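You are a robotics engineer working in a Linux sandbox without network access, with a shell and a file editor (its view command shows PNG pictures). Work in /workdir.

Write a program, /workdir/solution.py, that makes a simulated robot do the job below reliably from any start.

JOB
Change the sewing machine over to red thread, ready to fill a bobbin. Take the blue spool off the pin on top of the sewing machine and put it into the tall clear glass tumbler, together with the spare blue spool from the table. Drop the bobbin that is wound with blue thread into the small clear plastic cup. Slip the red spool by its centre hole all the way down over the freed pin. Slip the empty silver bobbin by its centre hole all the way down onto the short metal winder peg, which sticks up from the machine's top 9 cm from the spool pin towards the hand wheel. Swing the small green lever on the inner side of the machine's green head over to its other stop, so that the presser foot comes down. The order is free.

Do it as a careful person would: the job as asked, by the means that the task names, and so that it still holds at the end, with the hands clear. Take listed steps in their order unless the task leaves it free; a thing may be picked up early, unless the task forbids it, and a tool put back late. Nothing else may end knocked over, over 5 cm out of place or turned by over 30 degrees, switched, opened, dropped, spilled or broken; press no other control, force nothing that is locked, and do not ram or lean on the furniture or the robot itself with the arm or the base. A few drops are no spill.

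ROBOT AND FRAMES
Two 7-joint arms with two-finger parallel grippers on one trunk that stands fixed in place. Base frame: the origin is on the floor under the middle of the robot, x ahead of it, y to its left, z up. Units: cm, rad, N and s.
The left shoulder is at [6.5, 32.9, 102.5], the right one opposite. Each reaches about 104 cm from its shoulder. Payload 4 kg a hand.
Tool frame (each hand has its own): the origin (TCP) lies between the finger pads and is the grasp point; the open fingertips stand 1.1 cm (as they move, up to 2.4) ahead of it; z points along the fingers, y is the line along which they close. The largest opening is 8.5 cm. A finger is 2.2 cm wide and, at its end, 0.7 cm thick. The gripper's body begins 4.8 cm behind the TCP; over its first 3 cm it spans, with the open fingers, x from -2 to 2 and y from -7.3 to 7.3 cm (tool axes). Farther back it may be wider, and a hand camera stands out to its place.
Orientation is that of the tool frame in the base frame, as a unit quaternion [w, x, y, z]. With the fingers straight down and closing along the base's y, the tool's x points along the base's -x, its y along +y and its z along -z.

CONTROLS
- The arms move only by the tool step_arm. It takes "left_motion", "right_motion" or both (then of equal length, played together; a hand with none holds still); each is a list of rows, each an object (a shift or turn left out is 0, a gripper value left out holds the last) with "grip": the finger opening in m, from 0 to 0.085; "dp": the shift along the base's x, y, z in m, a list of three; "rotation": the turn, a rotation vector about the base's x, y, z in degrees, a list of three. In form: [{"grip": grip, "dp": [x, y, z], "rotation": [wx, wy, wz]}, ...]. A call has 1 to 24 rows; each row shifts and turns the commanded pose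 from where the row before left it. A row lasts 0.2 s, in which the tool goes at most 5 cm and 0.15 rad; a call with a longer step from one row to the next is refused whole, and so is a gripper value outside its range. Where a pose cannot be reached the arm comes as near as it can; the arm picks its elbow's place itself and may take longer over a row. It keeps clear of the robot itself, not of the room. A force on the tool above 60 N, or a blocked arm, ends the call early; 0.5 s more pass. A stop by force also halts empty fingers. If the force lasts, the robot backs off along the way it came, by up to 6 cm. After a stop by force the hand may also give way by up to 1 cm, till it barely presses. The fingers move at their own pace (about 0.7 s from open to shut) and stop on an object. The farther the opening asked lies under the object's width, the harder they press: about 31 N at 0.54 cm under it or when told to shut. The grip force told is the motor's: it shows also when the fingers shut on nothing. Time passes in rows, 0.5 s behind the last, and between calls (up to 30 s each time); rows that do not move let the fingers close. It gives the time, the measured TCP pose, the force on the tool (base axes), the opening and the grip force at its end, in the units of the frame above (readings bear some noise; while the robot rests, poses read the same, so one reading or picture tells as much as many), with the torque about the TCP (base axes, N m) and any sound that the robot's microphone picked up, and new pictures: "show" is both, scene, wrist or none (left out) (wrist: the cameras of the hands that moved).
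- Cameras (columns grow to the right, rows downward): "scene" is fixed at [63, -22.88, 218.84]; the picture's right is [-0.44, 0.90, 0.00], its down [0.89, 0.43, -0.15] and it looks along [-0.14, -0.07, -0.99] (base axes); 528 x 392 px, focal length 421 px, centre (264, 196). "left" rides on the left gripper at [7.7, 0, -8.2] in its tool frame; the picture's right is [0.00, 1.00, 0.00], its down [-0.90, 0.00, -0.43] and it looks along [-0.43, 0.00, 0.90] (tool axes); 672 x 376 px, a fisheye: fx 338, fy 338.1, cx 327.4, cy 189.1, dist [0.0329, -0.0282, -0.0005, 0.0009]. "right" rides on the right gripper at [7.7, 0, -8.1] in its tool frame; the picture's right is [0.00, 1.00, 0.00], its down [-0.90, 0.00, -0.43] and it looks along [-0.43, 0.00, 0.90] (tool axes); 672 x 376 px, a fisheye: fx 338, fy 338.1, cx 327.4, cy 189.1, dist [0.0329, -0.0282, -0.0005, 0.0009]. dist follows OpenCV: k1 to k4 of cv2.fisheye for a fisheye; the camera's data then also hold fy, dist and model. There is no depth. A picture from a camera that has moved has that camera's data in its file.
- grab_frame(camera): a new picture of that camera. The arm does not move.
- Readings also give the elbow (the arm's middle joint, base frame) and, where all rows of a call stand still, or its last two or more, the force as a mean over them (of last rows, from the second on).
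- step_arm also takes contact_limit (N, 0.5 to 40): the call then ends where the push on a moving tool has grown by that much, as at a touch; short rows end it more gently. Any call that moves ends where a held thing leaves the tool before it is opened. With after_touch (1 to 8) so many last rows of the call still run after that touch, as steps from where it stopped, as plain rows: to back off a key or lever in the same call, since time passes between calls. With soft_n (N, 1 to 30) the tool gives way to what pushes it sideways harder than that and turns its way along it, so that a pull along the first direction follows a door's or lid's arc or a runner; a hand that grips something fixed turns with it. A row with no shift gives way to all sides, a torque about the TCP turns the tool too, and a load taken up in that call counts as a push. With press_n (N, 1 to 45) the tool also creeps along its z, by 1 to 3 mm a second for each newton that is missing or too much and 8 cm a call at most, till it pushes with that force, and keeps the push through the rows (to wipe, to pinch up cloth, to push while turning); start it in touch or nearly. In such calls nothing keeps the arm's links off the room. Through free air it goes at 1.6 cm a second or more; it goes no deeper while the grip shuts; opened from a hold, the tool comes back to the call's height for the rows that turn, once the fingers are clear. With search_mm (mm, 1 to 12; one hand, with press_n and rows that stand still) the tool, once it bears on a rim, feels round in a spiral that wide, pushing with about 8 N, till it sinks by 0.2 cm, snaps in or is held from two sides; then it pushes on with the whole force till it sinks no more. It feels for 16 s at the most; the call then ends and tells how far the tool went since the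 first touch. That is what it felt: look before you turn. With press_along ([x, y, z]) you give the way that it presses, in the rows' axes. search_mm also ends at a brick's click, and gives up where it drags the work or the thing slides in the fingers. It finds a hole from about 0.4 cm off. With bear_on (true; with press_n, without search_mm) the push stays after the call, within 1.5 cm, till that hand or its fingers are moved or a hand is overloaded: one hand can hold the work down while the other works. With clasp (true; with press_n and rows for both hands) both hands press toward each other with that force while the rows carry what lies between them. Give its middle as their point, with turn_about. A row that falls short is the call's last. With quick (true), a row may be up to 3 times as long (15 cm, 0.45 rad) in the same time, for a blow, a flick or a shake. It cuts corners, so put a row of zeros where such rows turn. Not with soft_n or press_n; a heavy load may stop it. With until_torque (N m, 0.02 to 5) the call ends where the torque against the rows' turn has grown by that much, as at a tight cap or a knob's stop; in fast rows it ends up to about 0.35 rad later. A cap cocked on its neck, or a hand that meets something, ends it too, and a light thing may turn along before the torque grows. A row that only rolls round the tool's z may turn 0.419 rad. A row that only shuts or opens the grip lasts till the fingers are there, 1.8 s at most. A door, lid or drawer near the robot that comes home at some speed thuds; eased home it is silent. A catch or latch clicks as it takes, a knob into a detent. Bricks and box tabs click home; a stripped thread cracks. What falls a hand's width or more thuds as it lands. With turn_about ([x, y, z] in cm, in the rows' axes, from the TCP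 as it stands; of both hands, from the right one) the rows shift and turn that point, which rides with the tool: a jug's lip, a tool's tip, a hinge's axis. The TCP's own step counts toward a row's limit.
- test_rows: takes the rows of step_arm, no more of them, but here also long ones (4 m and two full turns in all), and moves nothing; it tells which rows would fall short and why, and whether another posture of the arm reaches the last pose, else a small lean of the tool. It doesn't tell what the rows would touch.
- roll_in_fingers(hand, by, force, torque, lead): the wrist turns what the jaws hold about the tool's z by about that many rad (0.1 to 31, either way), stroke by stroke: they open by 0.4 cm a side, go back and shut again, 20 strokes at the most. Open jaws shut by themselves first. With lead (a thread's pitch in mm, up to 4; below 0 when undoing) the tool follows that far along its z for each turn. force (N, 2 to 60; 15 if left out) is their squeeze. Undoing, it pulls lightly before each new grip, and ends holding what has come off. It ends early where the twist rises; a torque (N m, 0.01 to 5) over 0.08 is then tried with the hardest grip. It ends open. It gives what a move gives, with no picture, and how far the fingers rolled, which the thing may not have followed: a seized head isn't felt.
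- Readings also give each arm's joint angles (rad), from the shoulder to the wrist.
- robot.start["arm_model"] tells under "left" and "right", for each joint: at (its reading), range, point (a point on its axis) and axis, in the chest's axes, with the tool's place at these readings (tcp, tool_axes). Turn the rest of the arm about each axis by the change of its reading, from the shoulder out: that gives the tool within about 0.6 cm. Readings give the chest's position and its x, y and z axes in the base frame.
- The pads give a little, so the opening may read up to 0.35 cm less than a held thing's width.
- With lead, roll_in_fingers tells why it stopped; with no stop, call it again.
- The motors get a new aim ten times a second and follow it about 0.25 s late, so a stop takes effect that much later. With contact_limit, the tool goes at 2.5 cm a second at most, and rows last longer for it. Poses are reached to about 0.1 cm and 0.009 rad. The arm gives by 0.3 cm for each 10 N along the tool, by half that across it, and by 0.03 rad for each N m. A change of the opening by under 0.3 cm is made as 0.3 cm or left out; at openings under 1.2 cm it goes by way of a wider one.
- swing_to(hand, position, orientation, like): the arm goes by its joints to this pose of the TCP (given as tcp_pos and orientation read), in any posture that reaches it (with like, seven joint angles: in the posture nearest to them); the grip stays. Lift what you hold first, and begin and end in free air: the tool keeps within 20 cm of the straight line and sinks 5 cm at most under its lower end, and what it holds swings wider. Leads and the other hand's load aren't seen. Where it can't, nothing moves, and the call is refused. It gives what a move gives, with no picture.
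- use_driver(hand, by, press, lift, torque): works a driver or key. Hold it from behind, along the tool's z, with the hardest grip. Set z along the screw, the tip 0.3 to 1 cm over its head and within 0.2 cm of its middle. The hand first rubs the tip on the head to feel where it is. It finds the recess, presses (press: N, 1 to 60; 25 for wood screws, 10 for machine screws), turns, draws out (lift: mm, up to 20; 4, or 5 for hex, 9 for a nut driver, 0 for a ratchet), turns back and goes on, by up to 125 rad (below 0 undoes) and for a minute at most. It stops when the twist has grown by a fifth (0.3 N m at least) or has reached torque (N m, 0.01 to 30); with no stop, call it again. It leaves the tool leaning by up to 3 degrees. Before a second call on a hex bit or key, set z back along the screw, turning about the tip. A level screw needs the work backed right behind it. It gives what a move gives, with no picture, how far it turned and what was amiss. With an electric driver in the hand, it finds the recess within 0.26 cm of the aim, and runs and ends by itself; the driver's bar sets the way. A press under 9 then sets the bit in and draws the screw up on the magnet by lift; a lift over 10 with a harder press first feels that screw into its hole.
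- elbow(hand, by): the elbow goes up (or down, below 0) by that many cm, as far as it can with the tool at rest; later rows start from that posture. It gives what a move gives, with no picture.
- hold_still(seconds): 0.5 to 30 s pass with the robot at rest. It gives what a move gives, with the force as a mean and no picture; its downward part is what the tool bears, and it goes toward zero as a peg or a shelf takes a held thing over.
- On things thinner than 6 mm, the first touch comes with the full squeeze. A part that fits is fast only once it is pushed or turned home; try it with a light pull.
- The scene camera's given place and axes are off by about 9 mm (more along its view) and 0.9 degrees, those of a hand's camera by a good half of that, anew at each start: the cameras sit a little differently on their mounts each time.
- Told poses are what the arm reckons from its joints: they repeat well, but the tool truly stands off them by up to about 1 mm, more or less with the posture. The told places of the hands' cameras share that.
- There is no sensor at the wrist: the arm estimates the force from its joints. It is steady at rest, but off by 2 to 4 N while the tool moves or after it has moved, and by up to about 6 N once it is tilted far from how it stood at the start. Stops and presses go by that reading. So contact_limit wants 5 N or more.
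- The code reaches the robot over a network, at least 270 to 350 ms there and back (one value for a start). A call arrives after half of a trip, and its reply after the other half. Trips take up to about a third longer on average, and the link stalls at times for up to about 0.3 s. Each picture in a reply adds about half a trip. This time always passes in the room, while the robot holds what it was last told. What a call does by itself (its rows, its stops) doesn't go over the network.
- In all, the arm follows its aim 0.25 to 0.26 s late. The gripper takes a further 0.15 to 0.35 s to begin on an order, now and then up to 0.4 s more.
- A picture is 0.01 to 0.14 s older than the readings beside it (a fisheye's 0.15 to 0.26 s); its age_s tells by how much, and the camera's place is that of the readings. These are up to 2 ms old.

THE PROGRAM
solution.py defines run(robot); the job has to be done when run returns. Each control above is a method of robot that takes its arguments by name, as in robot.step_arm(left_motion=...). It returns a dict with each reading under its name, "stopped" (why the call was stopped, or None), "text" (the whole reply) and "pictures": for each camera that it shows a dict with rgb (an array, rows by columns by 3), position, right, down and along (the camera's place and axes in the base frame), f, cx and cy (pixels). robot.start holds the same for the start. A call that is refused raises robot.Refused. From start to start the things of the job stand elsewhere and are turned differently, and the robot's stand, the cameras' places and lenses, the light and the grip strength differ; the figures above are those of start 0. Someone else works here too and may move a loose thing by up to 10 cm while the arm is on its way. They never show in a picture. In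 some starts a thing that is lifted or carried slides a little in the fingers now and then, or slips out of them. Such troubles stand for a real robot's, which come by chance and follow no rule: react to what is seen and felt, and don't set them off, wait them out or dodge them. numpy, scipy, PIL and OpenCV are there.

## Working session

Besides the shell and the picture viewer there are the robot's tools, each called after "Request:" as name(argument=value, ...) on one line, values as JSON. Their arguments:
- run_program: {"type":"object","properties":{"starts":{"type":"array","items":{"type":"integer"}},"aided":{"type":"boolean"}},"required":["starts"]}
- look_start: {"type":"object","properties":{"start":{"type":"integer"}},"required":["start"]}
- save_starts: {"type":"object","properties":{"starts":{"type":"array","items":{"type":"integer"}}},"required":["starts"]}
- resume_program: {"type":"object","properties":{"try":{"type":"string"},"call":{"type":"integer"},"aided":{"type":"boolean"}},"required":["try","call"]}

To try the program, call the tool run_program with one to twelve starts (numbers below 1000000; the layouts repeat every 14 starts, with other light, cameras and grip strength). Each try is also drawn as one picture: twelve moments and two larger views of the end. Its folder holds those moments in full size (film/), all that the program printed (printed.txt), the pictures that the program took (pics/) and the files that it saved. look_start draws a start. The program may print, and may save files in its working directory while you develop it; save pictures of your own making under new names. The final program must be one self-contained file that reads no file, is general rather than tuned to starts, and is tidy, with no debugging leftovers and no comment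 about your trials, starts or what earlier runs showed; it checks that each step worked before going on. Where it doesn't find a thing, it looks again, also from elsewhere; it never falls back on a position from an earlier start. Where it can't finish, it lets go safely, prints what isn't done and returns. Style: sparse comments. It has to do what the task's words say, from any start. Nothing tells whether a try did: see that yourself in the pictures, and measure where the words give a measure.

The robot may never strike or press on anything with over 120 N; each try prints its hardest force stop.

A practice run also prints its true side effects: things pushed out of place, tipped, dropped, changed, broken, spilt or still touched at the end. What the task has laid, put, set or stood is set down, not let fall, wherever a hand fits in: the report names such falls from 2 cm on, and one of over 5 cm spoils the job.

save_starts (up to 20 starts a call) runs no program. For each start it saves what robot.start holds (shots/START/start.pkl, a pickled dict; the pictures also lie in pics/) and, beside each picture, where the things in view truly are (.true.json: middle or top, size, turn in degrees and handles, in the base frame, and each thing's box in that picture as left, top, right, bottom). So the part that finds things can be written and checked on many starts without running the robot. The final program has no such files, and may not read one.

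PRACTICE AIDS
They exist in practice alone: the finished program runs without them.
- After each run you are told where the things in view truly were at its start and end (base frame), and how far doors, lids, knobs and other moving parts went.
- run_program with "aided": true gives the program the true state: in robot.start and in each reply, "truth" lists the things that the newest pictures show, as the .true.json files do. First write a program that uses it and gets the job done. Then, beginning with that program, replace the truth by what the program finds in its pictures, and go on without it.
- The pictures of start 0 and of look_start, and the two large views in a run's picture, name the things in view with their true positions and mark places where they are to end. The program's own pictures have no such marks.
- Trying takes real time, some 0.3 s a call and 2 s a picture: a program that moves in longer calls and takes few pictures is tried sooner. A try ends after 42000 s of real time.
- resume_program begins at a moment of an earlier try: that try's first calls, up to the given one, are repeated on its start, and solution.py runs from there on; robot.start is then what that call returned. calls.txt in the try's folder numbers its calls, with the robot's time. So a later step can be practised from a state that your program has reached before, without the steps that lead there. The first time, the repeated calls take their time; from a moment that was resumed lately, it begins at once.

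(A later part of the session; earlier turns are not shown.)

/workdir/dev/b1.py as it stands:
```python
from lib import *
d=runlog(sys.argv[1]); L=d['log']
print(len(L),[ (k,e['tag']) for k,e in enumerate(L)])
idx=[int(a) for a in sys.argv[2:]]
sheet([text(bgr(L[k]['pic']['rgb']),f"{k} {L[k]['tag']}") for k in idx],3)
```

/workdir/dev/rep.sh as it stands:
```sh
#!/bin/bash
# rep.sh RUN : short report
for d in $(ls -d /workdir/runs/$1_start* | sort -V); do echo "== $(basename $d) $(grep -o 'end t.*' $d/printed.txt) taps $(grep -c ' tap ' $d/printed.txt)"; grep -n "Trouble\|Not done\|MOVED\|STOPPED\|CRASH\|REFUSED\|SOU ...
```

Request:
run_program(starts=[0,1,4,5,6,7], aided=true)

```text
start 0: the program ran to its end; ended at 331 s after 189 calls; force stops 0; side effects: none; picture: runs/017_start0/film.png
truly, at the start (base frame, cm): thread spool middle [52.0, -52.0, 111.5], turned 90.0 degrees; tumbler middle [88.9, -18.0, 84.6], turned 84.0 degrees; thread spool middle [78.2, -22.9, 82.5], turned -9.0 degrees; bobbin middle [85.1, -26.9, 80.6], turned -78.0 degrees; dosing cup middle [93.6, -37.4, 82.6], turned -104.0 degrees; thread spool middle [46.3, -19.3, 82.5], turned 103.0 degrees; spool pin top [52.0, -52.0, 109.1], turned 180.0 degrees; bobbin middle [57.9, -20.8, 80.6], turned 95.0 degrees; bobbin winder top [43.5, -50.0, 109.4], turned 180.0 degrees; presser foot lever middle [64.7, -44.1, 97.7], turned to 50.0 degrees (shut 0.0, open 50.0); sewing machine plug middle [30.0, -78.7, 100.0], turned -180.0 degrees; sewing machine hand wheel middle [34.6, -50.0, 102.5], turned to -0.0 degrees (shut 0.0, open 360.0); bobbin winder spindle middle [43.5, -50.0, 109.7], turned to 0.0 degrees (shut 0.0, open 360.0); sewing machine cord middle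 [33.2, -71.4, 84.1]; bobbin winder slider middle [46.8, -47.1, 109.8], slid to 0.0 (shut 0.0, open 2.0); thread spool middle [46.1, -76.6, 130.5], turned -169.0 degrees
truly, at the end (base frame, cm): thread spool middle [90.4, -17.8, 83.7], turned 103.0 degrees; tumbler middle [88.9, -18.0, 84.6], turned 84.0 degrees; thread spool middle [87.5, -18.3, 83.7], turned 13.0 degrees; bobbin middle [93.6, -36.7, 81.0], turned 35.0 degrees; dosing cup middle [93.6, -37.4, 82.6], turned -104.0 degrees; thread spool middle [52.0, -52.0, 111.5], turned 88.0 degrees; spool pin top [52.0, -52.0, 109.1], turned 180.0 degrees; bobbin middle [43.5, -50.0, 110.0], turned 60.0 degrees; bobbin winder top [43.5, -50.0, 109.4], turned 172.0 degrees; presser foot lever middle [64.7, -44.2, 96.0], turned to -0.0 degrees (shut 0.0, open 50.0); sewing machine plug middle [30.0, -78.7, 100.0], turned -180.0 degrees; sewing machine hand wheel middle [34.6, -50.0, 102.5], turned to 0.0 degrees (shut 0.0, open 360.0); bobbin winder spindle middle [43.5, -50.0, 109.7], turned to -7.5 degrees (shut 0.0, open 360.0); sewing machine cord middle [33.2, -71.4, 84.1]; bobbin winder slider middle [46.8, -47.1, 109.8], slid to 0.0 (shut 0.0, open 2.0); thread spool middle [46.1, -76.6, 130.5], turned -169.0 degrees
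truly, parts that move: presser foot lever turns from 0 (shut) to 50 (open) degrees: 50 at the start, -0 to 50 on the way, -0 at the end; sewing machine hand wheel turns from 0 (shut) to 360 (open) degrees: -0 at the start, -0 to -0 on the way, 0 at the end; bobbin winder spindle turns from 0 (shut) to 360 (open) degrees: 0 at the start, -7.6 to 0 on the way, -7.5 at the end; bobbin winder slider slides from 0 (shut) to 20 (open) mm: 0 at the start, 0 to 0 on the way, 0 at the end; sewing machine speed dial turns from 0 (shut) to 110 (open) degrees: 55 at the start, 55 to 55 on the way, 55 at the end; sewing machine power switch turns from 0 (shut) to 50 (open) degrees: -0 at the start, -0 to -0 on the way, -0 at the end; sewing machine run button slides from 0 (shut) to 3 (open) mm: -0 at the start, -0 to -0 on the way, -0 at the end; needle drawer slides from 0 (shut) to 336 (open) mm: 0 at the start, 0 to 0 on the way, 0 at the end
sh 109.38 [-0.05  0.04  0.42] [-3.1 -1.8  8.5]
      push 109.36 [-0.06  0.06  0.79] [-5.4 -2.6 16.9]
    creep True left [-0.06  0.06  3.95] lag [-0.06  0.06  0.79] F [-5.4 -2.6 16.9] cpu0.0
    load[36] [-0.87 -0.03  2.06] pitch 45.0 change [ 0.   -0.02  0.  ] -0.0 op 1.81 err [-0.01 -0.05 -0.07] tilt 0 believed 1
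    let_go (array([ 43.49, -50.05, 109.37]), 2.64) cpu0.0
  [37] t268 mount_bobbin.thread.verify r cpu0.5: 
    is_seated False cpu0.0
    reach right az -60 q [-1.77  0.12 -1.93  1.28  0.52  1.71 -1.08] cpu0.1
  [38] t271 thread.verify.view r cpu0.4: 
    is_seated True cpu0.0
drop_bobbin t 270.7
    choose ([('r', 45), ('r', 35), ('r', 58), ('r', 51)], ('right', 45)) cpu0.5
pick blue bobbin right tilt45 t 270.7
    reach right az -20 q [-2.51 -0.83 -2.42  1.39 -0.21  0.38 -0.46] cpu0.3
  [39] t278 fetch.pick.approach r cpu0.1: tumbler[-0.1  -0.15] cup[-0.11 -0.15] blue_bobbin[-0.04 -0.12]
  [40] t280 fetch.pick.approach r cpu0.1: tumbler[-0.1  -0.28] cup[-0.1  -0.25] blue_bobbin[-0.1  -0.17]
    feel False left [-0.04 -0.    0.04] cpu0.0
    load[41] [-0.75  0.01  2.17] pitch 45.0 change [0.05 0.01 0.05] -0.0 op 1.84 err [-0.08 -0.08  0.04] tilt 1 believed 0
    reach right az -30 q [-2.77 -1.05 -2.4   0.92 -0.28  0.64 -0.53] cpu0.3
    load[42] [-0.78  0.01  2.15] pitch 45.0 change [-0.03 -0.   -0.03] 0.0 op 1.84 err [-0.06 -0.07  0.16] tilt 1 believed 0
  [42] t291 run.drop_bobbin.approach r cpu0.3: cup[-0.15 -0.17]
    load[43] [-0.8  -0.    2.13] pitch 45.0 change [-0.02 -0.02 -0.02] 0.0 op 1.84 err [-0.07 -0.15  0.07] tilt 1 believed 0
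  [43] t293 run.drop_bobbin.approach r cpu0.4: 
    feel False left [-0.03  0.01 -0.05] cpu0.0
    load[44] [-0.77 -0.03  2.15] pitch 45.0 change [ 0.03 -0.03  0.03] 0.0 op 1.84 err [-0.12 -0.06  0.03] tilt 1 believed 0
  [44] t297 run.drop_bobbin.check_unmoved r cpu0.2: cup[-0.13 -0.12]
    let_go (array([ 93.5 , -37.58,  84.19]), 2.53) cpu0.0
  [45] t302 run.drop_bobbin.verify r cpu0.2: cup[-0.09 -0.11]
    shows_blue False cpu0.0
    reach right az -30 q [-2.65 -1.07 -1.93  0.85 -0.81  1.02 -0.27] cpu0.1
  [46] t306 drop_bobbin.verify.view r cpu0.2: cup[-0.11 -0.16]
lower_foot t 305.7
    reach right az -75 q [-2.15 -1.2  -1.37  1.26 -0.5   1.27 -0.95] cpu0.3
    feel False left [0.01 0.05 0.04] cpu0.0
    creep True left [0.   0.05 2.53] lag [0.   0.06 0.42] F [-2.5 -0.6  3.4] cpu0.0
    park right cpu0.0
mounts [[ 0.    0.    0.    0.    0.    0.  ]
 [ 0.05  0.19  0.33 -0.9  -0.24  0.56]] end t 330.6

start 1: the program ran to its end; ended at 358 s after 175 calls; force stops 0; side effects: none; picture: runs/017_start1/film.png
truly, at the start (base frame, cm): thread spool middle [80.6, -42.4, 111.5], turned 135.0 degrees; tumbler middle [64.6, -8.3, 84.6], turned 132.0 degrees; thread spool middle [78.8, -4.8, 82.5], turned 161.0 degrees; bobbin middle [88.4, -3.5, 80.6], turned 135.0 degrees; dosing cup middle [84.5, 3.5, 82.6], turned 65.0 degrees; thread spool middle [54.7, -18.6, 82.5], turned -88.0 degrees; spool pin top [80.6, -42.4, 109.1], turned -135.0 degrees; bobbin middle [61.6, -15.8, 80.6], turned -40.0 degrees; bobbin winder top [73.2, -47.0, 109.4], turned -135.0 degrees; presser foot lever middle [84.0, -27.8, 97.7], turned to 50.0 degrees (shut 0.0, open 50.0); thimble middle [42.4, -35.4, 81.0], turned 135.0 degrees; sewing machine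 speed dial middle [66.7, -42.0, 99.0], turned to 55.0 degrees (shut 0.0, open 110.0); sewing machine power switch middle [64.6, -44.1, 90.5], turned to -0.0 degrees (shut 0.0, open 50.0); sewing machine hand wheel middle [66.9, -53.3, 102.5], turned to -0.0 degrees (shut 0.0, open 360.0); bobbin winder slider middle [73.5, -42.6, 109.8], slid to 0.0 (shut 0.0, open 2.0); bobbin winder spindle middle [73.2, -47.0, 109.7], turned to 0.0 degrees (shut 0.0, open 360.0)
truly, at the end (base frame, cm): thread spool middle [66.0, -7.4, 83.7], turned 168.0 degrees; tumbler middle [64.5, -8.3, 84.6], turned 132.0 degrees; thread spool middle [63.1, -9.0, 83.7], turned 142.0 degrees; bobbin middle [88.4, -3.5, 80.6], turned 135.0 degrees; dosing cup middle [84.5, 3.5, 82.6], turned 65.0 degrees; thread spool middle [80.6, -42.5, 111.5], turned -149.0 degrees; spool pin top [80.6, -42.4, 109.1], turned -135.0 degrees; bobbin middle [73.2, -47.0, 110.0], turned -88.0 degrees; bobbin winder top [73.2, -47.0, 109.4], turned -137.0 degrees; presser foot lever middle [84.1, -27.9, 96.0], turned to -0.0 degrees (shut 0.0, open 50.0); thimble middle [42.4, -35.4, 81.0], turned 135.0 degrees; sewing machine speed dial middle [66.7, -42.0, 99.0], turned to 55.0 degrees (shut 0.0, open 110.0); sewing machine power switch middle [64.6, -44.1, 90.5], turned to -0.0 degrees (shut 0.0, open 50.0); sewing machine hand wheel middle [66.9, -53.3, 102.5], turned to 0.0 degrees (shut 0.0, open 360.0); bobbin winder slider middle [73.5, -42.6, 109.8], slid to 0.0 (shut 0.0, open 2.0)
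truly, parts that move: presser foot lever turns from 0 (shut) to 50 (open) degrees: 50 at the start, -0 to 50 on the way, -0 at the end; sewing machine speed dial turns from 0 (shut) to 110 (open) degrees: 55 at the start, 55 to 55 on the way, 55 at the end; sewing machine power switch turns from 0 (shut) to 50 (open) degrees: -0 at the start, -0 to -0 on the way, -0 at the end; sewing machine hand wheel turns from 0 (shut) to 360 (open) degrees: -0 at the start, -0 to -0 on the way, 0 at the end; bobbin winder slider slides from 0 (shut) to 20 (open) mm: 0 at the start, 0 to 0 on the way, 0 at the end; bobbin winder spindle turns from 0 (shut) to 360 (open) degrees: 0 at the start, -2.4 to 0 on the way, -2.4 at the end; sewing machine run button slides from 0 (shut) to 3 (open) mm: -0 at the start, -0 to -0 on the way, -0 at the end; bobbin cover slides from 0 (shut) to 36 (open) mm: 0 at the start, 0 to 0 on the way, 0 at the end
None) cpu0.9
    choose ([('r', 45), ('r', 25), ('r', 35), ('r', 15), ('r', 5), ('r', 58), ('r', 51), ('l', 58), ('l', 51)], None) cpu0.8
    choose ([('r', 45), ('r', 25), ('r', 35), ('r', 15), ('r', 5), ('r', 58), ('r', 51), ('l', 45), ('l', 25), ('l', 35), ('l', 58), ('l', 51)], None) cpu0.9
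    choose ([('r', 45), ('r', 25), ('r', 35), ('r', 15), ('r', 5), ('r', 58), ('r', 51), ('l', 45), ('l', 35), ('l', 58), ('l', 51)], None) cpu0.8
    choose ([('r', 25), ('r', 15), ('l', 45), ('r', 58), ('r', 45), ('r', 35), ('r', 51), ('l', 35), ('l', 25), ('l', 58), ('l', 51)], None) cpu0.6
    choose ([('r', 35), ('r', 45), ('r', 58), ('r', 51), ('l', 35), ('l', 45), ('l', 25), ('l', 58), ('l', 51)], None) cpu0.7
Trouble: no grasp suits the blue bobbin
recover t 324.4
drop_bobbin t 334.9
    choose ([('r', 35), ('r', 45), ('r', 58), ('r', 51), ('l', 35), ('l', 45), ('l', 25), ('l', 58), ('l', 51)], None) cpu0.7
shift_aside blue bobbin right tilt35 t 334.9
    choose ([('r', 45), ('r', 25), ('r', 35), ('r', 15), ('r', 5), ('r', 51), ('r', 58), ('l', 45), ('l', 25), ('l', 35), ('l', 58), ('l', 51)], None) cpu1.1
    choose ([('r', 45), ('r', 25), ('r', 35), ('r', 15), ('r', 5), ('r', 58), ('r', 51), ('l', 45), ('l', 35), ('l', 58), ('l', 51)], None) cpu1.0
    choose ([('r', 45), ('r', 25), ('r', 35), ('r', 15), ('r', 5), ('r', 58), ('r', 51), ('l', 45), ('l', 25), ('l', 35), ('l', 15), ('l', 58), ('l', 51)], None) cpu1.2
    choose ([('r', 45), ('r', 25), ('r', 35), ('r', 15), ('r', 5), ('r', 58), ('r', 51), ('l', 45), ('l', 35), ('l', 58), ('l', 51)], None) cpu1.1
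    choose ([('r', 45), ('r', 25), ('r', 35), ('r', 15), ('r', 5), ('r', 58), ('r', 51), ('l', 58), ('l', 51)], None) cpu0.9
    choose ([('r', 45), ('r', 25), ('r', 35), ('r', 15), ('r', 5), ('r', 58), ('r', 51), ('l', 45), ('l', 25), ('l', 35), ('l', 58), ('l', 51)], None) cpu1.0
    choose ([('r', 45), ('r', 25), ('r', 35), ('r', 15), ('r', 5), ('r', 58), ('r', 51), ('l', 45), ('l', 35), ('l', 58), ('l', 51)], None) cpu0.9
    choose ([('r', 25), ('r', 15), ('l', 45), ('r', 58), ('r', 45), ('r', 35), ('r', 51), ('l', 35), ('l', 25), ('l', 58), ('l', 51)], None) cpu0.7
    choose ([('r', 35), ('r', 45), ('r', 58), ('r', 51), ('l', 35), ('l', 45), ('l', 25), ('l', 58), ('l', 51)], None) cpu0.7
Trouble: no grasp suits the blue bobbin
recover t 334.9
    park right cpu0.0
Not done: blue bobbin into the cup
mounts [[ 0.    0.    0.    0.    0.    0.  ]
 [-0.03 -0.11 -1.36  0.37  0.59  0.71]] end t 357.9

start 4: the program ran to its end; ended at 357 s after 203 calls; force stops 0; side effects: none; picture: runs/017_start4/film.png
truly, at the start (base frame, cm): thread spool middle [47.0, -57.0, 111.5], turned 90.0 degrees; tumbler middle [63.7, -22.8, 84.6], turned 169.0 degrees; thread spool middle [72.0, -24.5, 82.5], turned 80.0 degrees; bobbin middle [83.9, -26.7, 80.6], turned -144.0 degrees; dosing cup middle [88.2, -43.0, 82.6], turned -64.0 degrees; thread spool middle [44.2, -22.6, 82.5], turned -134.0 degrees; spool pin top [47.0, -57.0, 109.1], turned 180.0 degrees; bobbin middle [50.0, -29.4, 80.6], turned 167.0 degrees; bobbin winder top [38.5, -55.0, 109.4], turned 180.0 degrees; presser foot lever middle [59.7, -49.1, 97.7], turned to 50.0 degrees (shut 0.0, open 50.0); sewing machine hand wheel middle [29.6, -55.0, 102.5], turned to -0.0 degrees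 (shut 0.0, open 360.0); sewing machine plug middle [25.0, -83.7, 100.0], turned -180.0 degrees; bobbin winder spindle middle [38.5, -55.0, 109.7], turned to 0.0 degrees (shut 0.0, open 360.0); bobbin winder slider middle [41.8, -52.1, 109.8], slid to 0.0 (shut 0.0, open 2.0); sewing machine speed dial middle [37.5, -46.9, 99.0], turned to 55.0 degrees (shut 0.0, open 110.0); sewing machine cord middle [28.2, -76.4, 84.1]
truly, at the end (base frame, cm): thread spool middle [65.2, -23.2, 83.7], turned 129.0 degrees; tumbler middle [63.7, -22.8, 84.6], turned 169.0 degrees; thread spool middle [62.2, -22.4, 83.7], turned 86.0 degrees; bobbin middle [88.3, -42.9, 81.0], turned -145.0 degrees; dosing cup middle [88.2, -43.0, 82.6], turned -64.0 degrees; thread spool middle [47.0, -57.0, 111.5], turned -135.0 degrees; spool pin top [47.0, -57.0, 109.1], turned -180.0 degrees; bobbin middle [38.5, -55.0, 110.0], turned 120.0 degrees; bobbin winder top [38.5, -55.0, 109.4], turned 154.0 degrees; presser foot lever middle [59.7, -49.2, 96.0], turned to -0.0 degrees (shut 0.0, open 50.0); sewing machine hand wheel middle [29.6, -55.0, 102.5], turned to 0.0 degrees (shut 0.0, open 360.0); sewing machine plug middle [25.0, -83.7, 100.0], turned -180.0 degrees; bobbin winder spindle middle [38.5, -55.0, 109.7], turned to -25.8 degrees (shut 0.0, open 360.0); bobbin winder slider middle [41.8, -52.1, 109.8], slid to 0.0 (shut 0.0, open 2.0); sewing machine speed dial middle [37.5, -46.9, 99.0], turned to 55.0 degrees (shut 0.0, open 110.0); sewing machine cord middle [28.2, -76.4, 84.1]
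truly, parts that move: presser foot lever turns from 0 (shut) to 50 (open) degrees: 50 at the start, -0 to 50 on the way, -0 at the end; sewing machine hand wheel turns from 0 (shut) to 360 (open) degrees: -0 at the start, -0 to -0 on the way, 0 at the end; bobbin winder spindle turns from 0 (shut) to 360 (open) degrees: 0 at the start, -26.1 to 0.1 on the way, -25.8 at the end; bobbin winder slider slides from 0 (shut) to 20 (open) mm: 0 at the start, 0 to 0 on the way, 0 at the end; sewing machine speed dial turns from 0 (shut) to 110 (open) degrees: 55 at the start, 55 to 55 on the way, 55 at the end; sewing machine power switch turns from 0 (shut) to 50 (open) degrees: -0 at the start, -0 to -0 on the way, -0 at the end; sewing machine run button slides from 0 (shut) to 3 (open) mm: -0 at the start, -0 to -0 on the way, -0 at the end; needle drawer slides from 0 (shut) to 336 (open) mm: 0 at the start, 0 to 0 on the way, 0 at the end
     tap [ 0.08  0.08 -0.01] [ 1.2 -0.6  7.5]
      tap [ 0.04 -0.05 -0.03] [-0.4 -1.4  5.1]
      tap [-0.12 -0.02 -0.03] [ 0.7 -0.4  5.4]
      tap [-0.05  0.09 -0.24] [ 0.6 -0.8 -0.4]
      push 110.74 [0.04 0.05 0.2 ] [ 2.1 -0.6  2.1]
      push 110.35 [0.06 0.06 0.21] [ 0.4 -0.6  2.3]
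      push 109.91 [0.06 0.07 0.16] [0.3 0.9 3.8]
      push 109.5 [0.04 0.06 0.15] [-0.6  0.8  4.3]
      push 109.43 [0.04 0.06 0.47] [-0.6  1.   9.7]
      push 109.41 [0.05 0.06 0.85] [-1.3  2.2 17.9]
    creep True left [0.05 0.06 4.01] lag [0.05 0.06 0.85] F [-1.3  2.2 17.9] cpu0.0
    load[36] [-0.82 -0.    2.11] pitch 45.0 change [ 0.02 -0.06  0.02] 0.0 op 1.8 err [-0.02  0.03 -0.01] tilt 0 believed 0
    let_go (array([ 38.48, -54.97, 109.42]), 2.6) cpu0.0
  [37] t302 mount_bobbin.thread.verify r cpu0.4: 
    is_seated True cpu0.0
drop_bobbin t 302.1
    choose ([('r', 25), ('r', 45), ('r', 35), ('r', 58)], ('right', 45)) cpu0.6
pick blue bobbin right tilt45 t 302.1
    reach right az -51 q [-2.42 -1.17 -2.03  0.81 -0.31  1.1  -1.07] cpu0.4
  [38] t309 fetch.pick.approach r cpu0.2: cup[-0.02  0.05] blue_bobbin[-0.02  0.04]
  [39] t312 fetch.pick.approach r cpu0.3: blue_bobbin[-0.03  0.04]
    feel False left [ 0.05  0.04 -0.01] cpu0.0
    load[40] [-0.81  0.    2.12] pitch 45.0 change [-0.01  0.   -0.01] -0.0 op 2.08 err [-0.05  0.02  0.03] tilt 0 believed 0
    reach right az -46 q [-2.68 -1.09 -2.16  0.96 -0.35  0.77 -0.73] cpu0.3
    load[41] [-0.81  0.01  2.11] pitch 45.0 change [-0.01  0.01 -0.01] 0.0 op 2.08 err [-0.07  0.08  0.03] tilt 0 believed 0
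  [41] t322 run.drop_bobbin.approach r cpu0.2: cup[-0.09  0.03]
    load[42] [-0.83  0.01  2.09] pitch 45.0 change [-0.02 -0.   -0.02] 0.0 op 2.08 err [-0.1   0.09  0.08] tilt 0 believed 0
  [42] t325 run.drop_bobbin.approach r cpu0.4: 
    feel False left [ 0.02  0.02 -0.04] cpu0.0
    load[43] [-0.85  0.01  2.08] pitch 45.0 change [-0.02 -0.01 -0.02] 0.0 op 2.08 err [-0.08  0.07  0.03] tilt 0 believed 0
  [43] t328 run.drop_bobbin.check_unmoved r cpu0.4: 
    let_go (array([ 88.15, -42.95,  84.32]), 2.48) cpu0.0
  [44] t334 run.drop_bobbin.verify r cpu0.2: cup[-0.05  0.03]
lower_foot t 334.2
    reach right az -75 q [-2.06 -0.96 -1.61  1.53 -0.13  1.   -1.12] cpu0.3
    feel False left [0.02 0.03 0.05] cpu0.0
    creep True left [0.03 0.05 2.51] lag [0.03 0.05 0.4 ] F [ 1.1 -0.4  7.3] cpu0.0
    park right cpu0.0
mounts [[ 0.    0.    0.    0.    0.    0.  ]
 [ 1.04 -0.19 -0.29 -0.46 -0.47  0.25]] end t 356.9

start 5: the program ran to its end; ended at 401 s after 229 calls; force stops 0; side effects: none; picture: runs/017_start5/film.png
truly, at the start (base frame, cm): thread spool middle [73.5, -56.6, 111.5], turned 135.0 degrees; tumbler middle [69.7, -11.7, 84.6], turned 48.0 degrees; thread spool middle [72.6, -19.3, 82.5], turned -156.0 degrees; bobbin middle [79.7, -16.2, 80.6], turned -67.0 degrees; dosing cup middle [80.4, -7.4, 82.6], turned -106.0 degrees; thread spool middle [52.8, -36.8, 82.5], turned -9.0 degrees; spool pin top [73.5, -56.6, 109.1], turned -135.0 degrees; bobbin middle [56.9, -28.5, 80.6], turned 72.0 degrees; bobbin winder top [66.1, -61.2, 109.4], turned -135.0 degrees; presser foot lever middle [76.9, -42.0, 97.7], turned to 50.0 degrees (shut 0.0, open 50.0); sewing machine speed dial middle [59.6, -56.1, 99.0], turned to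 55.0 degrees (shut 0.0, open 110.0); thimble middle [35.4, -49.5, 81.0], turned 135.0 degrees; bobbin winder slider middle [66.4, -56.8, 109.8], slid to 0.0 (shut 0.0, open 2.0); sewing machine power switch middle [57.6, -58.3, 90.5], turned to -0.0 degrees (shut 0.0, open 50.0); bobbin winder spindle middle [66.1, -61.2, 109.7], turned to 0.0 degrees (shut 0.0, open 360.0); sewing machine hand wheel middle [59.8, -67.5, 102.5], turned to -0.0 degrees (shut 0.0, open 360.0)
truly, at the end (base frame, cm): thread spool middle [70.0, -10.1, 83.7], turned -135.0 degrees; tumbler middle [69.6, -11.7, 84.6], turned 48.0 degrees; thread spool middle [69.2, -13.1, 83.7], turned -166.0 degrees; bobbin middle [80.3, -7.3, 81.0], turned -52.0 degrees; dosing cup middle [80.4, -7.4, 82.6], turned -106.0 degrees; thread spool middle [73.5, -56.6, 111.5], turned -58.0 degrees; spool pin top [73.5, -56.6, 109.1], turned -135.0 degrees; bobbin middle [66.1, -61.2, 110.0], turned 15.0 degrees; bobbin winder top [66.1, -61.2, 109.4], turned -96.0 degrees; presser foot lever middle [77.0, -42.1, 96.0], turned to -0.0 degrees (shut 0.0, open 50.0); sewing machine speed dial middle [59.6, -56.1, 99.0], turned to 55.0 degrees (shut 0.0, open 110.0); thimble middle [35.4, -49.5, 81.0], turned 135.0 degrees; bobbin winder slider middle [66.4, -56.8, 109.8], slid to 0.0 (shut 0.0, open 2.0); sewing machine power switch middle [57.6, -58.3, 90.5], turned to -0.0 degrees (shut 0.0, open 50.0); sewing machine hand wheel middle [59.8, -67.5, 102.5], turned to -0.0 degrees (shut 0.0, open 360.0)
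truly, parts that move: presser foot lever turns from 0 (shut) to 50 (open) degrees: 50 at the start, -0 to 50 on the way, -0 at the end; sewing machine speed dial turns from 0 (shut) to 110 (open) degrees: 55 at the start, 55 to 55 on the way, 55 at the end; bobbin winder slider slides from 0 (shut) to 20 (open) mm: 0 at the start, 0 to 0 on the way, 0 at the end; sewing machine power switch turns from 0 (shut) to 50 (open) degrees: -0 at the start, -0 to -0 on the way, -0 at the end; bobbin winder spindle turns from 0 (shut) to 360 (open) degrees: 0 at the start, -0.1 to 38.8 on the way, 38.8 at the end; sewing machine hand wheel turns from 0 (shut) to 360 (open) degrees: -0 at the start, -0 to -0 on the way, -0 at the end; sewing machine run button slides from 0 (shut) to 3 (open) mm: -0 at the start, -0 to -0 on the way, -0 at the end; bobbin cover slides from 0 (shut) to 36 (open) mm: 0 at the start, 0 to 0 on the way, 0 at the end
   0.48 -0.55  1.71  0.4   0.79 -0.41] cpu0.4
    load[41] [-0.21 -0.02  2.22] pitch 15.0 change [ 0.01 -0.03  0.  ] 0.0 op 2.05 err [-0.    0.16  0.02] tilt 0 believed 0
  [41] t318 shift_aside.set_down.approach r cpu0.3: tumbler[-0.08  0.14]
    load[42] [-0.26 -0.04  2.21] pitch 15.0 change [-0.05 -0.02 -0.01] 0.0 op 2.05 err [-0.    0.08  0.  ] tilt 0 believed 0
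  [42] t321 shift_aside.set_down.approach r cpu0.4: 
    creep True left [0.04 0.02 0.99] lag [0.04 0.02 0.31] F [ 0.3 -1.3  5.3] cpu0.0
    let_go (array([ 57.8 , -29.67,  80.  ]), 3.12) cpu0.0
    choose ([('r', 25), ('l', 25)], ('right', 25)) cpu0.4
pick blue bobbin right tilt25 t 334.0
    reach right az -45 q [-0.32  0.3  -0.51  2.    0.45  0.48 -0.5 ] cpu0.3
  [43] t337 fetch.pick.approach r cpu0.4: blue_bobbin[0.   0.17]
  [44] t340 fetch.pick.approach r cpu0.4: blue_bobbin[0.07 0.09]
    feel False left [-0.    0.03 -0.02] cpu0.0
    load[45] [-0.77 -0.02  2.05] pitch 25.0 change [-0.29 -0.02 -0.14] -0.0 op 1.85 err [-0.03  0.05 -0.03] tilt 1 believed 0
    reach right az -30 q [ 0.13  0.88 -0.53  1.02  0.59  0.93 -0.4 ] cpu0.2
    load[46] [-0.77  0.01  2.05] pitch 25.0 change [0.   0.03 0.  ] -0.0 op 1.85 err [ 0.01  0.16 -0.06] tilt 0 believed 0
  [46] t350 run.drop_bobbin.approach r cpu0.3: cup[-0.11  0.14]
    load[47] [-0.8   0.04  2.03] pitch 25.0 change [-0.04  0.03 -0.02] -0.0 op 1.85 err [-0.04  0.13 -0.07] tilt 0 believed 0
  [47] t353 run.drop_bobbin.approach r cpu0.4: 
    feel False left [-0.02  0.01 -0.03] cpu0.0
    load[48] [-0.76  0.02  2.05] pitch 25.0 change [ 0.05 -0.02  0.02] 0.0 op 1.85 err [0.02 0.09 0.04] tilt 0 believed 0
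  [48] t357 run.drop_bobbin.check_unmoved r cpu0.4: 
    let_go (array([80.32, -7.23, 84.27]), 2.55) cpu0.0
  [49] t362 run.drop_bobbin.verify r cpu0.2: cup[-0.11  0.18]
    shows_blue False cpu0.0
    reach right az -30 q [ 0.1   0.78 -0.6   1.01  0.57  1.04 -0.39] cpu0.1
  [50] t364 drop_bobbin.verify.view r cpu0.2: cup[-0.12  0.18]
    shows_blue False cpu0.0
    reach right az -0 q [-0.48  0.95 -1.    1.55  0.7   0.31  0.21] cpu0.1
  [51] t367 drop_bobbin.verify.view r cpu0.2: cup[-0.1   0.26]
lower_foot t 367.1
    reach right az -75 q [ 1.    0.53  1.17  1.81  0.03  0.25 -0.65] cpu0.3
    feel False left [-0.01  0.03  0.  ] cpu0.0
    creep True left [-0.03  0.04  2.47] lag [-0.02  0.04  0.35] F [ 3.4 -1.   6. ] cpu0.0
    park right cpu0.1
mounts [[ 0.    0.    0.    0.    0.    0.  ]
 [-0.02  0.33 -0.08 -0.55 -0.71 -0.22]] end t 400.6

start 6: the program ran to its end; ended at 346 s after 197 calls; force stops 0; side effects: none; picture: runs/017_start6/film.png
truly, at the start (base frame, cm): thread spool middle [87.0, 27.0, 111.5], turned 180.0 degrees; tumbler middle [53.0, 40.7, 84.6], turned 85.0 degrees; thread spool middle [62.7, 58.5, 82.5], turned 3.0 degrees; bobbin middle [66.8, 65.1, 80.6], turned 83.0 degrees; dosing cup middle [73.1, 67.9, 82.6], turned -119.0 degrees; thread spool middle [58.6, 26.8, 82.5], turned -163.0 degrees; spool pin top [87.0, 27.0, 109.1], turned -90.0 degrees; bobbin middle [59.1, 33.7, 80.6], turned -144.0 degrees; bobbin winder top [85.0, 18.5, 109.4], turned -90.0 degrees; presser foot lever middle [79.1, 39.7, 97.7], turned to 50.0 degrees (shut 0.0, open 50.0); sewing machine speed dial middle [76.9, 17.5, 99.0], turned to 55.0 degrees (shut 0.0, open 110.0); sewing machine run button middle [78.1, 46.0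, 98.5], slid to -0.0 (shut 0.0, open 0.3)
truly, at the end (base frame, cm): thread spool middle [54.2, 41.7, 83.7], turned -144.0 degrees; tumbler middle [53.0, 40.7, 84.6], turned 86.0 degrees; thread spool middle [51.6, 39.9, 83.7], turned -7.0 degrees; bobbin middle [73.1, 67.8, 81.0], turned 104.0 degrees; dosing cup middle [73.1, 67.9, 82.6], turned -120.0 degrees; thread spool middle [87.0, 26.9, 111.5], turned 168.0 degrees; spool pin top [87.0, 27.0, 109.1], turned -90.0 degrees; bobbin middle [85.0, 18.5, 110.0], turned 121.0 degrees; bobbin winder top [85.0, 18.5, 109.4], turned -90.0 degrees; presser foot lever middle [79.2, 39.7, 96.0], turned to -0.0 degrees (shut 0.0, open 50.0); sewing machine speed dial middle [76.9, 17.5, 99.0], turned to 55.0 degrees (shut 0.0, open 110.0)
truly, parts that move: presser foot lever turns from 0 (shut) to 50 (open) degrees: 50 at the start, -0 to 50 on the way, -0 at the end; sewing machine speed dial turns from 0 (shut) to 110 (open) degrees: 55 at the start, 55 to 55 on the way, 55 at the end; sewing machine run button slides from 0 (shut) to 3 (open) mm: -0 at the start, -0 to -0 on the way, -0 at the end; bobbin winder slider slides from 0 (shut) to 20 (open) mm: 0 at the start, 0 to 0 on the way, 0 at the end; bobbin winder spindle turns from 0 (shut) to 360 (open) degrees: 0 at the start, 0 to 0.4 on the way, 0.4 at the end; sewing machine hand wheel turns from 0 (shut) to 360 (open) degrees: -0 at the start, -0 to -0 on the way, 0 at the end; sewing machine power switch turns from 0 (shut) to 50 (open) degrees: -0 at the start, -0 to -0 on the way, -0 at the end; needle drawer slides from 0 (shut) to 336 (open) mm: 0 at the start, 0 to 0 on the way, 0 at the end
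  8.1]
      push 109.38 [-0.05 -0.01  1.27] [-0.1  0.1 11.7]
      push 109.38 [-0.06 -0.01  1.65] [-0.9  0.3 13.7]
    creep True left [-0.06 -0.01  3.96] lag [-0.06 -0.01  1.65] F [-0.9  0.3 13.7] cpu0.0
    load[37] [-0.8   0.07  2.13] pitch 45.0 change [ 0.01 -0.03  0.01] -0.0 op 2.08 err [ 0.01  0.   -0.05] tilt 1 believed 1
    let_go (array([ 85.01,  18.5 , 109.37]), 2.6) cpu0.0
  [38] t276 mount_bobbin.thread.verify l cpu0.5: 
    is_seated True cpu0.0
drop_bobbin t 276.4
    choose ([('l', 25)], ('left', 25)) cpu0.2
pick blue bobbin left tilt25 t 276.4
    reach left az -110 q [-0.7   0.76  0.    1.13 -0.44  1.06  1.23] cpu0.4
  [39] t285 fetch.pick.approach l cpu0.2: cup[-0.04  0.02] blue_bobbin[-0.01  0.1 ]
  [40] t287 fetch.pick.approach l cpu0.2: cup[0.01 0.04] blue_bobbin[-0.02  0.08]
    feel False left [ 0.05 -0.01 -0.08] cpu0.0
    load[41] [-0.51  0.03  2.17] pitch 25.0 change [-0.03  0.03 -0.01] -0.0 op 2.04 err [-0.02  0.05 -0.02] tilt 0 believed 0
    reach left az -105 q [-0.66  0.89  0.06  0.87 -0.43  1.15  1.09] cpu0.1
    load[42] [-0.48  0.09  2.18] pitch 25.0 change [0.03 0.07 0.01] -0.0 op 2.04 err [-0.09  0.01  0.01] tilt 0 believed 0
  [42] t296 run.drop_bobbin.approach l cpu0.3: cup[-0.04  0.02]
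    load[43] [-0.49  0.09  2.17] pitch 25.0 change [-0.01 -0.01 -0.01] 0.0 op 2.04 err [-0.03  0.07  0.01] tilt 0 believed 0
  [43] t299 run.drop_bobbin.approach l cpu0.3: cup[-0.04  0.04]
    feel False left [ 0.02  0.01 -0.01] cpu0.0
    load[44] [-0.48  0.04  2.18] pitch 25.0 change [ 0.01 -0.04  0.  ] -0.0 op 2.04 err [ 0.01 -0.01 -0.04] tilt 0 believed 0
  [44] t302 run.drop_bobbin.check_unmoved l cpu0.3: cup[-0.04  0.01]
    let_go (array([73.09, 67.99, 84.31]), 2.52) cpu0.0
  [45] t308 run.drop_bobbin.verify l cpu0.2: cup[-0.01  0.06]
    shows_blue False cpu0.0
    reach left az -105 q [-0.68  0.82  0.08  0.82 -0.43  1.28  1.06] cpu0.1
  [46] t310 drop_bobbin.verify.view l cpu0.0: tumbler[-0.02  0.04] cup[-0.05  0.07]
    shows_blue False cpu0.0
    reach left az -120 q [-1.02  1.   -0.23  0.96 -0.69  1.16  1.7 ] cpu0.1
  [47] t314 drop_bobbin.verify.view l cpu0.2: cup[-0.05  0.03]
lower_foot t 313.6
    reach left az -90 q [-0.36  0.29 -0.25  1.88 -1.13  0.06  1.25] cpu0.5
    feel False left [-0.03 -0.01  0.02] cpu0.0
    creep True left [-0.04  0.    2.51] lag [-0.03  0.    0.4 ] F [ 0.5 -1.9  7.3] cpu0.0
    park left cpu0.0
mounts [[ 0.14  0.22  1.69 -0.56  0.79 -0.03]
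 [-0.   -0.    0.   -0.   -0.   -0.  ]] end t 345.7

start 7: the program ran to its end; ended at 672 s after 350 calls; force stops 0; side effects: dose cup was pushed out of place; dose cup was dropped, not set down; picture: runs/017_start7/film.png
truly, at the start (base frame, cm): thread spool middle [46.0, 77.1, 111.5], turned -135.0 degrees; tumbler middle [13.9, 66.4, 84.6], turned 39.0 degrees; thread spool middle [8.3, 75.0, 82.5], turned -147.0 degrees; bobbin middle [4.7, 84.6, 80.6], turned -107.0 degrees; dosing cup middle [-1.8, 75.0, 82.6], turned 14.0 degrees; thread spool middle [24.5, 56.7, 82.5], turned 173.0 degrees; spool pin top [46.0, 77.1, 109.1], turned -45.0 degrees; bobbin middle [16.8, 56.4, 80.6], turned 165.0 degrees; bobbin winder top [50.6, 69.6, 109.4], turned -45.0 degrees; presser foot lever middle [31.4, 80.5, 97.7], turned to 50.0 degrees (shut 0.0, open 50.0); sewing machine run button middle [26.3, 84.2, 98.5], slid to -0.0 (shut 0.0, open 0.3); bobbin winder slider middle [46.2, 69.9, 109.8], slid to 0.0 (shut 0.0, open 2.0); sewing machine speed dial middle [45.5, 63.2, 99.0], turned to 55.0 degrees (shut 0.0, open 110.0); bobbin cover middle [26.7, 84.0, 87.6], slid to 0.0 (shut 0.0, open 3.6); sewing machine middle [35.2, 79.0, 96.7], turned -45.0 degrees; bobbin winder spindle middle [50.6, 69.6, 109.7], turned to 0.0 degrees (shut 0.0, open 360.0)
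truly, at the end (base frame, cm): thread spool middle [15.2, 65.7, 83.7], turned 148.0 degrees; tumbler middle [13.9, 66.4, 84.6], turned 39.0 degrees; thread spool middle [12.6, 67.2, 83.7], turned -177.0 degrees; bobbin middle [26.9, 76.4, 88.5], turned -110.0 degrees; dosing cup middle [27.6, 76.9, 90.1], turned 27.0 degrees; thread spool middle [45.9, 77.1, 111.5], turned -97.0 degrees; spool pin top [46.0, 77.1, 109.1], turned -45.0 degrees; bobbin middle [50.6, 69.7, 110.0], turned 86.0 degrees; bobbin winder top [50.6, 69.6, 109.4], turned -44.0 degrees; presser foot lever middle [31.5, 80.6, 96.0], turned to -0.0 degrees (shut 0.0, open 50.0); sewing machine run button middle [26.3, 84.2, 98.5], slid to -0.0 (shut 0.0, open 0.3); bobbin winder slider middle [46.2, 69.9, 109.8], slid to 0.0 (shut 0.0, open 2.0); sewing machine needle bar middle [29.3, 86.6, 92.7], slid to -0.0 (shut 0.0, open 1.4); sewing machine speed dial middle [45.5, 63.2, 99.0], turned to 55.0 degrees (shut 0.0, open 110.0); bobbin cover middle [26.7, 84.0, 87.6], slid to 0.0 (shut 0.0, open 3.6); sewing machine middle [35.2, 79.0, 96.7], turned -45.0 degrees
truly, parts that move: presser foot lever turns from 0 (shut) to 50 (open) degrees: 50 at the start, -0 to 50 on the way, -0 at the end; sewing machine run button slides from 0 (shut) to 3 (open) mm: -0 at the start, -0 to -0 on the way, -0 at the end; bobbin winder slider slides from 0 (shut) to 20 (open) mm: 0 at the start, 0 to 0 on the way, 0 at the end; sewing machine speed dial turns from 0 (shut) to 110 (open) degrees: 55 at the start, 55 to 55 on the way, 55 at the end; bobbin cover slides from 0 (shut) to 36 (open) mm: 0 at the start, 0 to 0 on the way, 0 at the end; bobbin winder spindle turns from 0 (shut) to 360 (open) degrees: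 0 at the start, 0 to 1.2 on the way, 1.2 at the end; sewing machine hand wheel turns from 0 (shut) to 360 (open) degrees: -0 at the start, -0 to -0 on the way, 0 at the end; sewing machine power switch turns from 0 (shut) to 50 (open) degrees: -0 at the start, -0 to -0 on the way, -0 at the end
77 fetch.search.view l cpu0.4: tumbler[-0.04 -0.  ]
    reach left az -91 q [-2.28  0.56  0.5   1.98  2.03 -1.47 -0.54] cpu0.2
  [95] t582 fetch.search.view l cpu0.4: tumbler[-0.05 -0.01]
    reach left az -16 q [-2.15 -0.54 -0.72  2.35  0.15  0.64 -0.79] cpu1.1
  [96] t592 fetch.search.view l cpu0.4: tumbler[-0.02  0.03]
    reach left az -16 q [-2.27 -1.11 -1.43  2.27 -0.26  0.77 -1.16] cpu0.1
  [97] t596 fetch.search.view l cpu0.4: tumbler[-0.01 -0.01]
    reach left az -16 q [-2.13 -1.28 -1.49  1.8  -0.32  1.34 -1.4 ] cpu0.1
  [98] t599 fetch.search.view l cpu0.6: 
    reach left az -16 q [-2.63 -0.45 -1.16  2.19  0.05  0.56 -0.75] cpu0.2
  [99] t604 fetch.search.view l cpu0.5: 
Trouble: not found: blue bobbin
recover t 603.6
drop_bobbin t 606.3
    reach left az -1 q [-2.63 -0.65 -1.15  2.16 -0.03  0.8  -0.92] cpu0.1
  [100] t608 fetch.search.view l cpu0.5: 
    reach left az -1 q [-2.54 -1.18 -1.52  1.97 -0.27  1.05 -1.31] cpu0.1
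  [101] t611 fetch.search.view l cpu0.5: tumbler[ 0.02 -0.01]
    reach left az -16 q [-2.13 -1.24 -1.52  1.8  -0.29  1.33 -1.44] cpu0.1
  [102] t614 fetch.search.view l cpu0.5: 
    reach left az -1 q [-2.68 -0.95 -1.37  2.02 -0.09  0.87 -1.13] cpu0.5
  [103] t619 fetch.search.view l cpu0.5: 
    reach left az -91 q [-2.48  0.55  0.5   1.99  2.19 -1.54 -0.42] cpu0.5
  [104] t630 fetch.search.view l cpu0.5: tumbler[-0.02 -0.02]
    reach left az -106 q [-2.35  0.37  0.47  2.1   2.35 -1.56 -0.43] cpu0.1
  [105] t633 fetch.search.view l cpu0.5: tumbler[-0.02 -0.01]
    reach left az -91 q [-2.04 -0.8   0.28  2.31  2.63 -1.53 -1.69] cpu0.2
  [106] t638 fetch.search.view l cpu0.4: tumbler[-0.02  0.01]
    reach left az -91 q [-2.29  0.55  0.48  1.98  2.04 -1.45 -0.54] cpu0.2
  [107] t644 fetch.search.view l cpu0.4: tumbler[-0. -0.]
    reach left az -16 q [-2.15 -0.54 -0.72  2.35  0.15  0.64 -0.79] cpu1.1
  [108] t654 fetch.search.view l cpu0.4: tumbler[-0.02 -0.01]
    reach left az -16 q [-2.27 -1.12 -1.43  2.27 -0.27  0.77 -1.15] cpu0.1
  [109] t658 fetch.search.view l cpu0.5: tumbler[-0.01 -0.  ]
    reach left az -16 q [-2.13 -1.27 -1.48  1.8  -0.33  1.35 -1.39] cpu0.1
  [110] t661 fetch.search.view l cpu0.6: 
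    reach left az -16 q [-2.64 -0.45 -1.17  2.18  0.05  0.56 -0.74] cpu0.2
  [111] t665 fetch.search.view l cpu0.5: 
Trouble: not found: blue bobbin
recover t 664.7
    park left cpu0.0
Not done: blue bobbin into the cup
mounts [[ 1.04  0.88 -0.55  0.27 -0.09  0.12]
 [ 0.    0.    0.   -0.    0.    0.  ]] end t 671.9
```

```bash
cd /workdir/dev && ./rep.sh 017; grep -n -A45 "^drop_bobbin" ../runs/017_start7/printed.txt | head -75 | cut -c1-190
```

```text
== 017_start0 end t 330.6 taps 6
== 017_start1 end t 357.9 taps 5
127:shift_aside blue bobbin right tilt35 t 257.9
137:Trouble: no grasp suits the blue bobbin
141:shift_aside blue bobbin right tilt35 t 270.2
151:Trouble: no grasp suits the blue bobbin
159:shift_aside blue bobbin right tilt35 t 301.0
169:Trouble: no grasp suits the blue bobbin
173:shift_aside blue bobbin right tilt35 t 313.0
183:Trouble: no grasp suits the blue bobbin
187:shift_aside blue bobbin right tilt35 t 324.4
197:Trouble: no grasp suits the blue bobbin
201:shift_aside blue bobbin right tilt35 t 334.9
211:Trouble: no grasp suits the blue bobbin
214:Not done: blue bobbin into the cup
== 017_start4 end t 356.9 taps 17
16:   MOVED blue bobbin [-2.11  0.68  0.  ]
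19:   MOVED blue bobbin [ 2.03 -0.79  0.  ]
== 017_start5 end t 400.6 taps 19
142:shift_aside blue bobbin right tilt25 t 291.6
== 017_start6 end t 345.7 taps 4
106:   REFUSED it found no way there; nothing moved
107:   REFUSED it found no way there; nothing moved
== 017_start7 end t 671.9 taps 5
161:lose blue bobbin t 350.1
162:Trouble: the bobbin is not in the cup
171:   MOVED tumbler [ 2.5  -2.49  0.  ]
174:   MOVED tumbler [-2.57  2.51  0.  ]
185:   MOVED tumbler [-10.09  -1.95   0.  ]
188:   MOVED tumbler [10.27  1.83  0.  ]
191:   MOVED tumbler [ 18.23 -20.02   0.  ]
194:   MOVED tumbler [-25.45  26.25   0.  ]
195:Trouble: not found: blue bobbin
199:   SOUND heard: thud t 406.1
205:   MOVED tumbler [ 7.   -6.07  0.  ]
228:Trouble: not found: blue bobbin
255:Trouble: not found: blue bobbin
264:   MOVED tumbler [ -4.76 -10.51   0.  ]
136:drop_bobbin t 312.4
137-    choose ([('l', 25), ('l', 10)], ('left', 25)) cpu0.5
138-pick blue bobbin left tilt25 t 312.4
139-    reach left az -56 q [-1.2   0.29  0.61  2.01 -0.62  0.56  0.85] cpu0.4
140-  [42] t321 fetch.pick.approach l cpu0.3: blue_bobbin[0.04 0.07]
141-  [43] t324 fetch.pick.approach l cpu0.3: blue_bobbin[0.05 0.09]
142-    feel False left [-0.   -0.05 -0.07] cpu0.0
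143-    load[44] [-0.27  0.03  2.28] pitch 25.0 change [0.2  0.03 0.1 ] 0.0 op 1.82 err [ 0.01 -0.04 -0.01] tilt 0 believed 0
144-    reach left az -91 q [-2.1   0.28  0.12  1.99 -0.61  0.91  1.82] cpu0.2
145-    load[45] [0.05 0.07 1.95] pitch 26.1 change [ 0.32  0.04 -0.33] 1.1 op 1.82 err [0.12 0.06 0.33] tilt 0 believed 1
146-  [45] t335 run.drop_bobbin.approach l cpu0.1: tumbler[-0.01  0.01] cup[-0.01 -0.03]
147-    load[46] [-0.01  0.07  1.92] pitch 26.1 change [-0.06 -0.   -0.03] 0.0 op 1.82 err [0.13 0.01 0.29] tilt 1 believed 0
148-  [46] t337 run.drop_bobbin.approach l cpu0.1: tumbler[ 0.01 -0.  ] cup[-0.02 -0.09]
149-    feel False left [-0.03 -0.01 -0.03] cpu0.0
150-    load[47] [0.05 0.05 1.95] pitch 26.1 change [ 0.05 -0.02  0.03] 0.0 op 1.82 err [0.08 0.05 0.44] tilt 1 believed 0
151-  [47] t340 run.drop_bobbin.check_unmoved l cpu0.2: cup[-0.01 -0.1 ]
152-    let_go (array([-1.8 , 74.96, 84.3 ]), 2.47) cpu0.0
153-  [48] t346 run.drop_bobbin.verify l cpu0.2: tumbler[-0.05  0.02]
154-    shows_blue False cpu0.0
155-    reach left az -91 q [-2.1   0.17  0.18  1.88 -0.53  1.11  1.74] cpu0.1
156-  [49] t348 drop_bobbin.verify.view l cpu0.2: tumbler[-0.02  0.01]
157-    shows_blue False cpu0.0
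158-    reach left az -106 q [-2.54  0.59 -0.01  1.82 -0.76  1.27  2.45] cpu0.1
159-  [50] t350 drop_bobbin.verify.view l cpu0.2: tumbler[-0.03  0.01]
160-    shows_blue False cpu0.0
161-lose blue bobbin t 350.1
162-Trouble: the bobbin is not in the cup
163-recover t 350.1
164:drop_bobbin t 351.8
165-    reach left az -106 q [-2.71  0.67  0.01  1.65 -0.73  1.53  2.5 ] cpu0.1
166-  [51] t354 fetch.search.view l cpu0.5: tumbler[-0.02  0.01]
167-    reach left az -136 q [-2.4   0.71 -0.13  1.58 -0.59  1.57  2.5 ] cpu0.1
168-  [52] t357 fetch.search.view l cpu0.5: tumbler[-0.03  0.01]
169-    reach left az -166 q [-2.09  0.69 -0.28  1.66 -0.47  1.55  2.52] cpu0.1
170-  [53] t360 fetch.search.view l cpu0.6: tumbler[ 2.47 -2.48]
171-   MOVED tumbler [ 2.5  -2.49  0.  ]
172-    reach left az -106 q [-2.56  0.7  -0.02  1.6  -0.83  1.45  2.39] cpu0.2
173-  [54] t364 fetch.search.view l cpu0.6: tumbler[-0.1   0.03]
174-   MOVED tumbler [-2.57  2.51  0.  ]
175-    reach left az -91 q [-2.55  0.29  0.1   1.96 -0.76  1.25  2.24] cpu0.1
176-  [55] t368 fetch.search.view l cpu0.4: tumbler[-0.07  0.01]
177-    reach left az -106 q [-2.64  0.41 -0.    2.2  -0.82  1.29  2.67] cpu0.1
178-  [56] t370 fetch.search.view l cpu0.4: tumbler[-0.07 -0.01]
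179-    reach left az -136 q [-2.4   0.42 -0.14  2.19 -0.66  1.31  2.7 ] cpu0.3
180-  [57] t373 fetch.search.view l cpu0.5: tumbler[-0.    0.06]
181-    reach left az -91 q [-2.61  0.52  0.03  1.97 -0.99  1.26  2.49] cpu0.1
182-  [58] t377 fetch.search.view l cpu0.4: tumbler[-0.06 -0.  ]
183-    reach left az -16 q [-2.87 -0.97 -0.64  2.35 -0.78  0.97  0.41] cpu0.8
184-  [59] t383 fetch.search.view l cpu0.5: tumbler[-10.15  -1.95]
185-   MOVED tumbler [-10.09  -1.95   0.  ]
186-    reach left az -16 q [-2.52 -1.73 -0.84  2.27 -0.86  1.3  -0.3 ] cpu0.1
187-  [60] t386 fetch.search.view l cpu0.6: tumbler[ 0.11 -0.13]
188-   MOVED tumbler [10.27  1.83  0.  ]
189-    reach left az -16 q [-2.13 -1.21 -1.56  1.8  -0.26  1.32 -1.48] cpu0.1
190-  [61] t392 fetch.search.view l cpu0.6: tumbler[ 18.34 -20.15]
191-   MOVED tumbler [ 18.23 -20.02   0.  ]
192-    reach left az -16 q [-2.6  -0.41 -1.18  2.18  0.17  0.57 -0.87] cpu0.2
193-  [62] t396 fetch.search.view l cpu0.6: tumbler[-7.11  6.1 ]
194-   MOVED tumbler [-25.45  26.25   0.  ]
195-Trouble: not found: blue bobbin
196-recover t 395.9
197-lower_foot t 397.9
198-    reach left az -90 q [-2.79  0.73 -1.97  2.27  1.36  0.44 -0.81] cpu0.5
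199-   SOUND heard: thud t 406.1
200-    feel False left [-0.05 -0.08  0.06] cpu0.0
201-    creep True left [-0.05 -0.08  2.52] lag [-0.05 -0.08  0.41] F [1.7 0.5 8.1] cpu0.0
202:drop_bobbin t 418.3
203-    reach left az -91 q [-2.47  0.56  0.52  1.98  2.19 -1.55 -0.42] cpu0.8
204-  [64] t433 fetch.search.view l cpu0.6: tumbler[-0.11  0.03]
205-   MOVED tumbler [ 7.   -6.07  0.  ]
206-    reach left az -121 q [-2.22  0.57  0.36  1.9   2.33 -1.57 -0.41] cpu0.1
207-  [65] t436 fetch.search.view l cpu0.4: tumbler[-0.17  0.03]
208-    reach left az -151 q [-1.96  0.54  0.19  1.94  2.47 -1.54 -0.39] cpu0.1
209-  [66] t439 fetch.search.view l cpu0.6: 
210-    reach left az -91 q [-2.31  0.55  0.45  1.98  2.05 -1.43 -0.56] cpu0.2
```

```bash
cd /workdir/dev && python3 b1.py ../runs/017_start7/log.pkl 44 45 46 47 48 49 53 59 61 | tail -c 100
```

```text
.search.view'), (107, 'fetch.search.view'), (108, 'fetch.search.view'), (109, 'fetch.search.view')]
```

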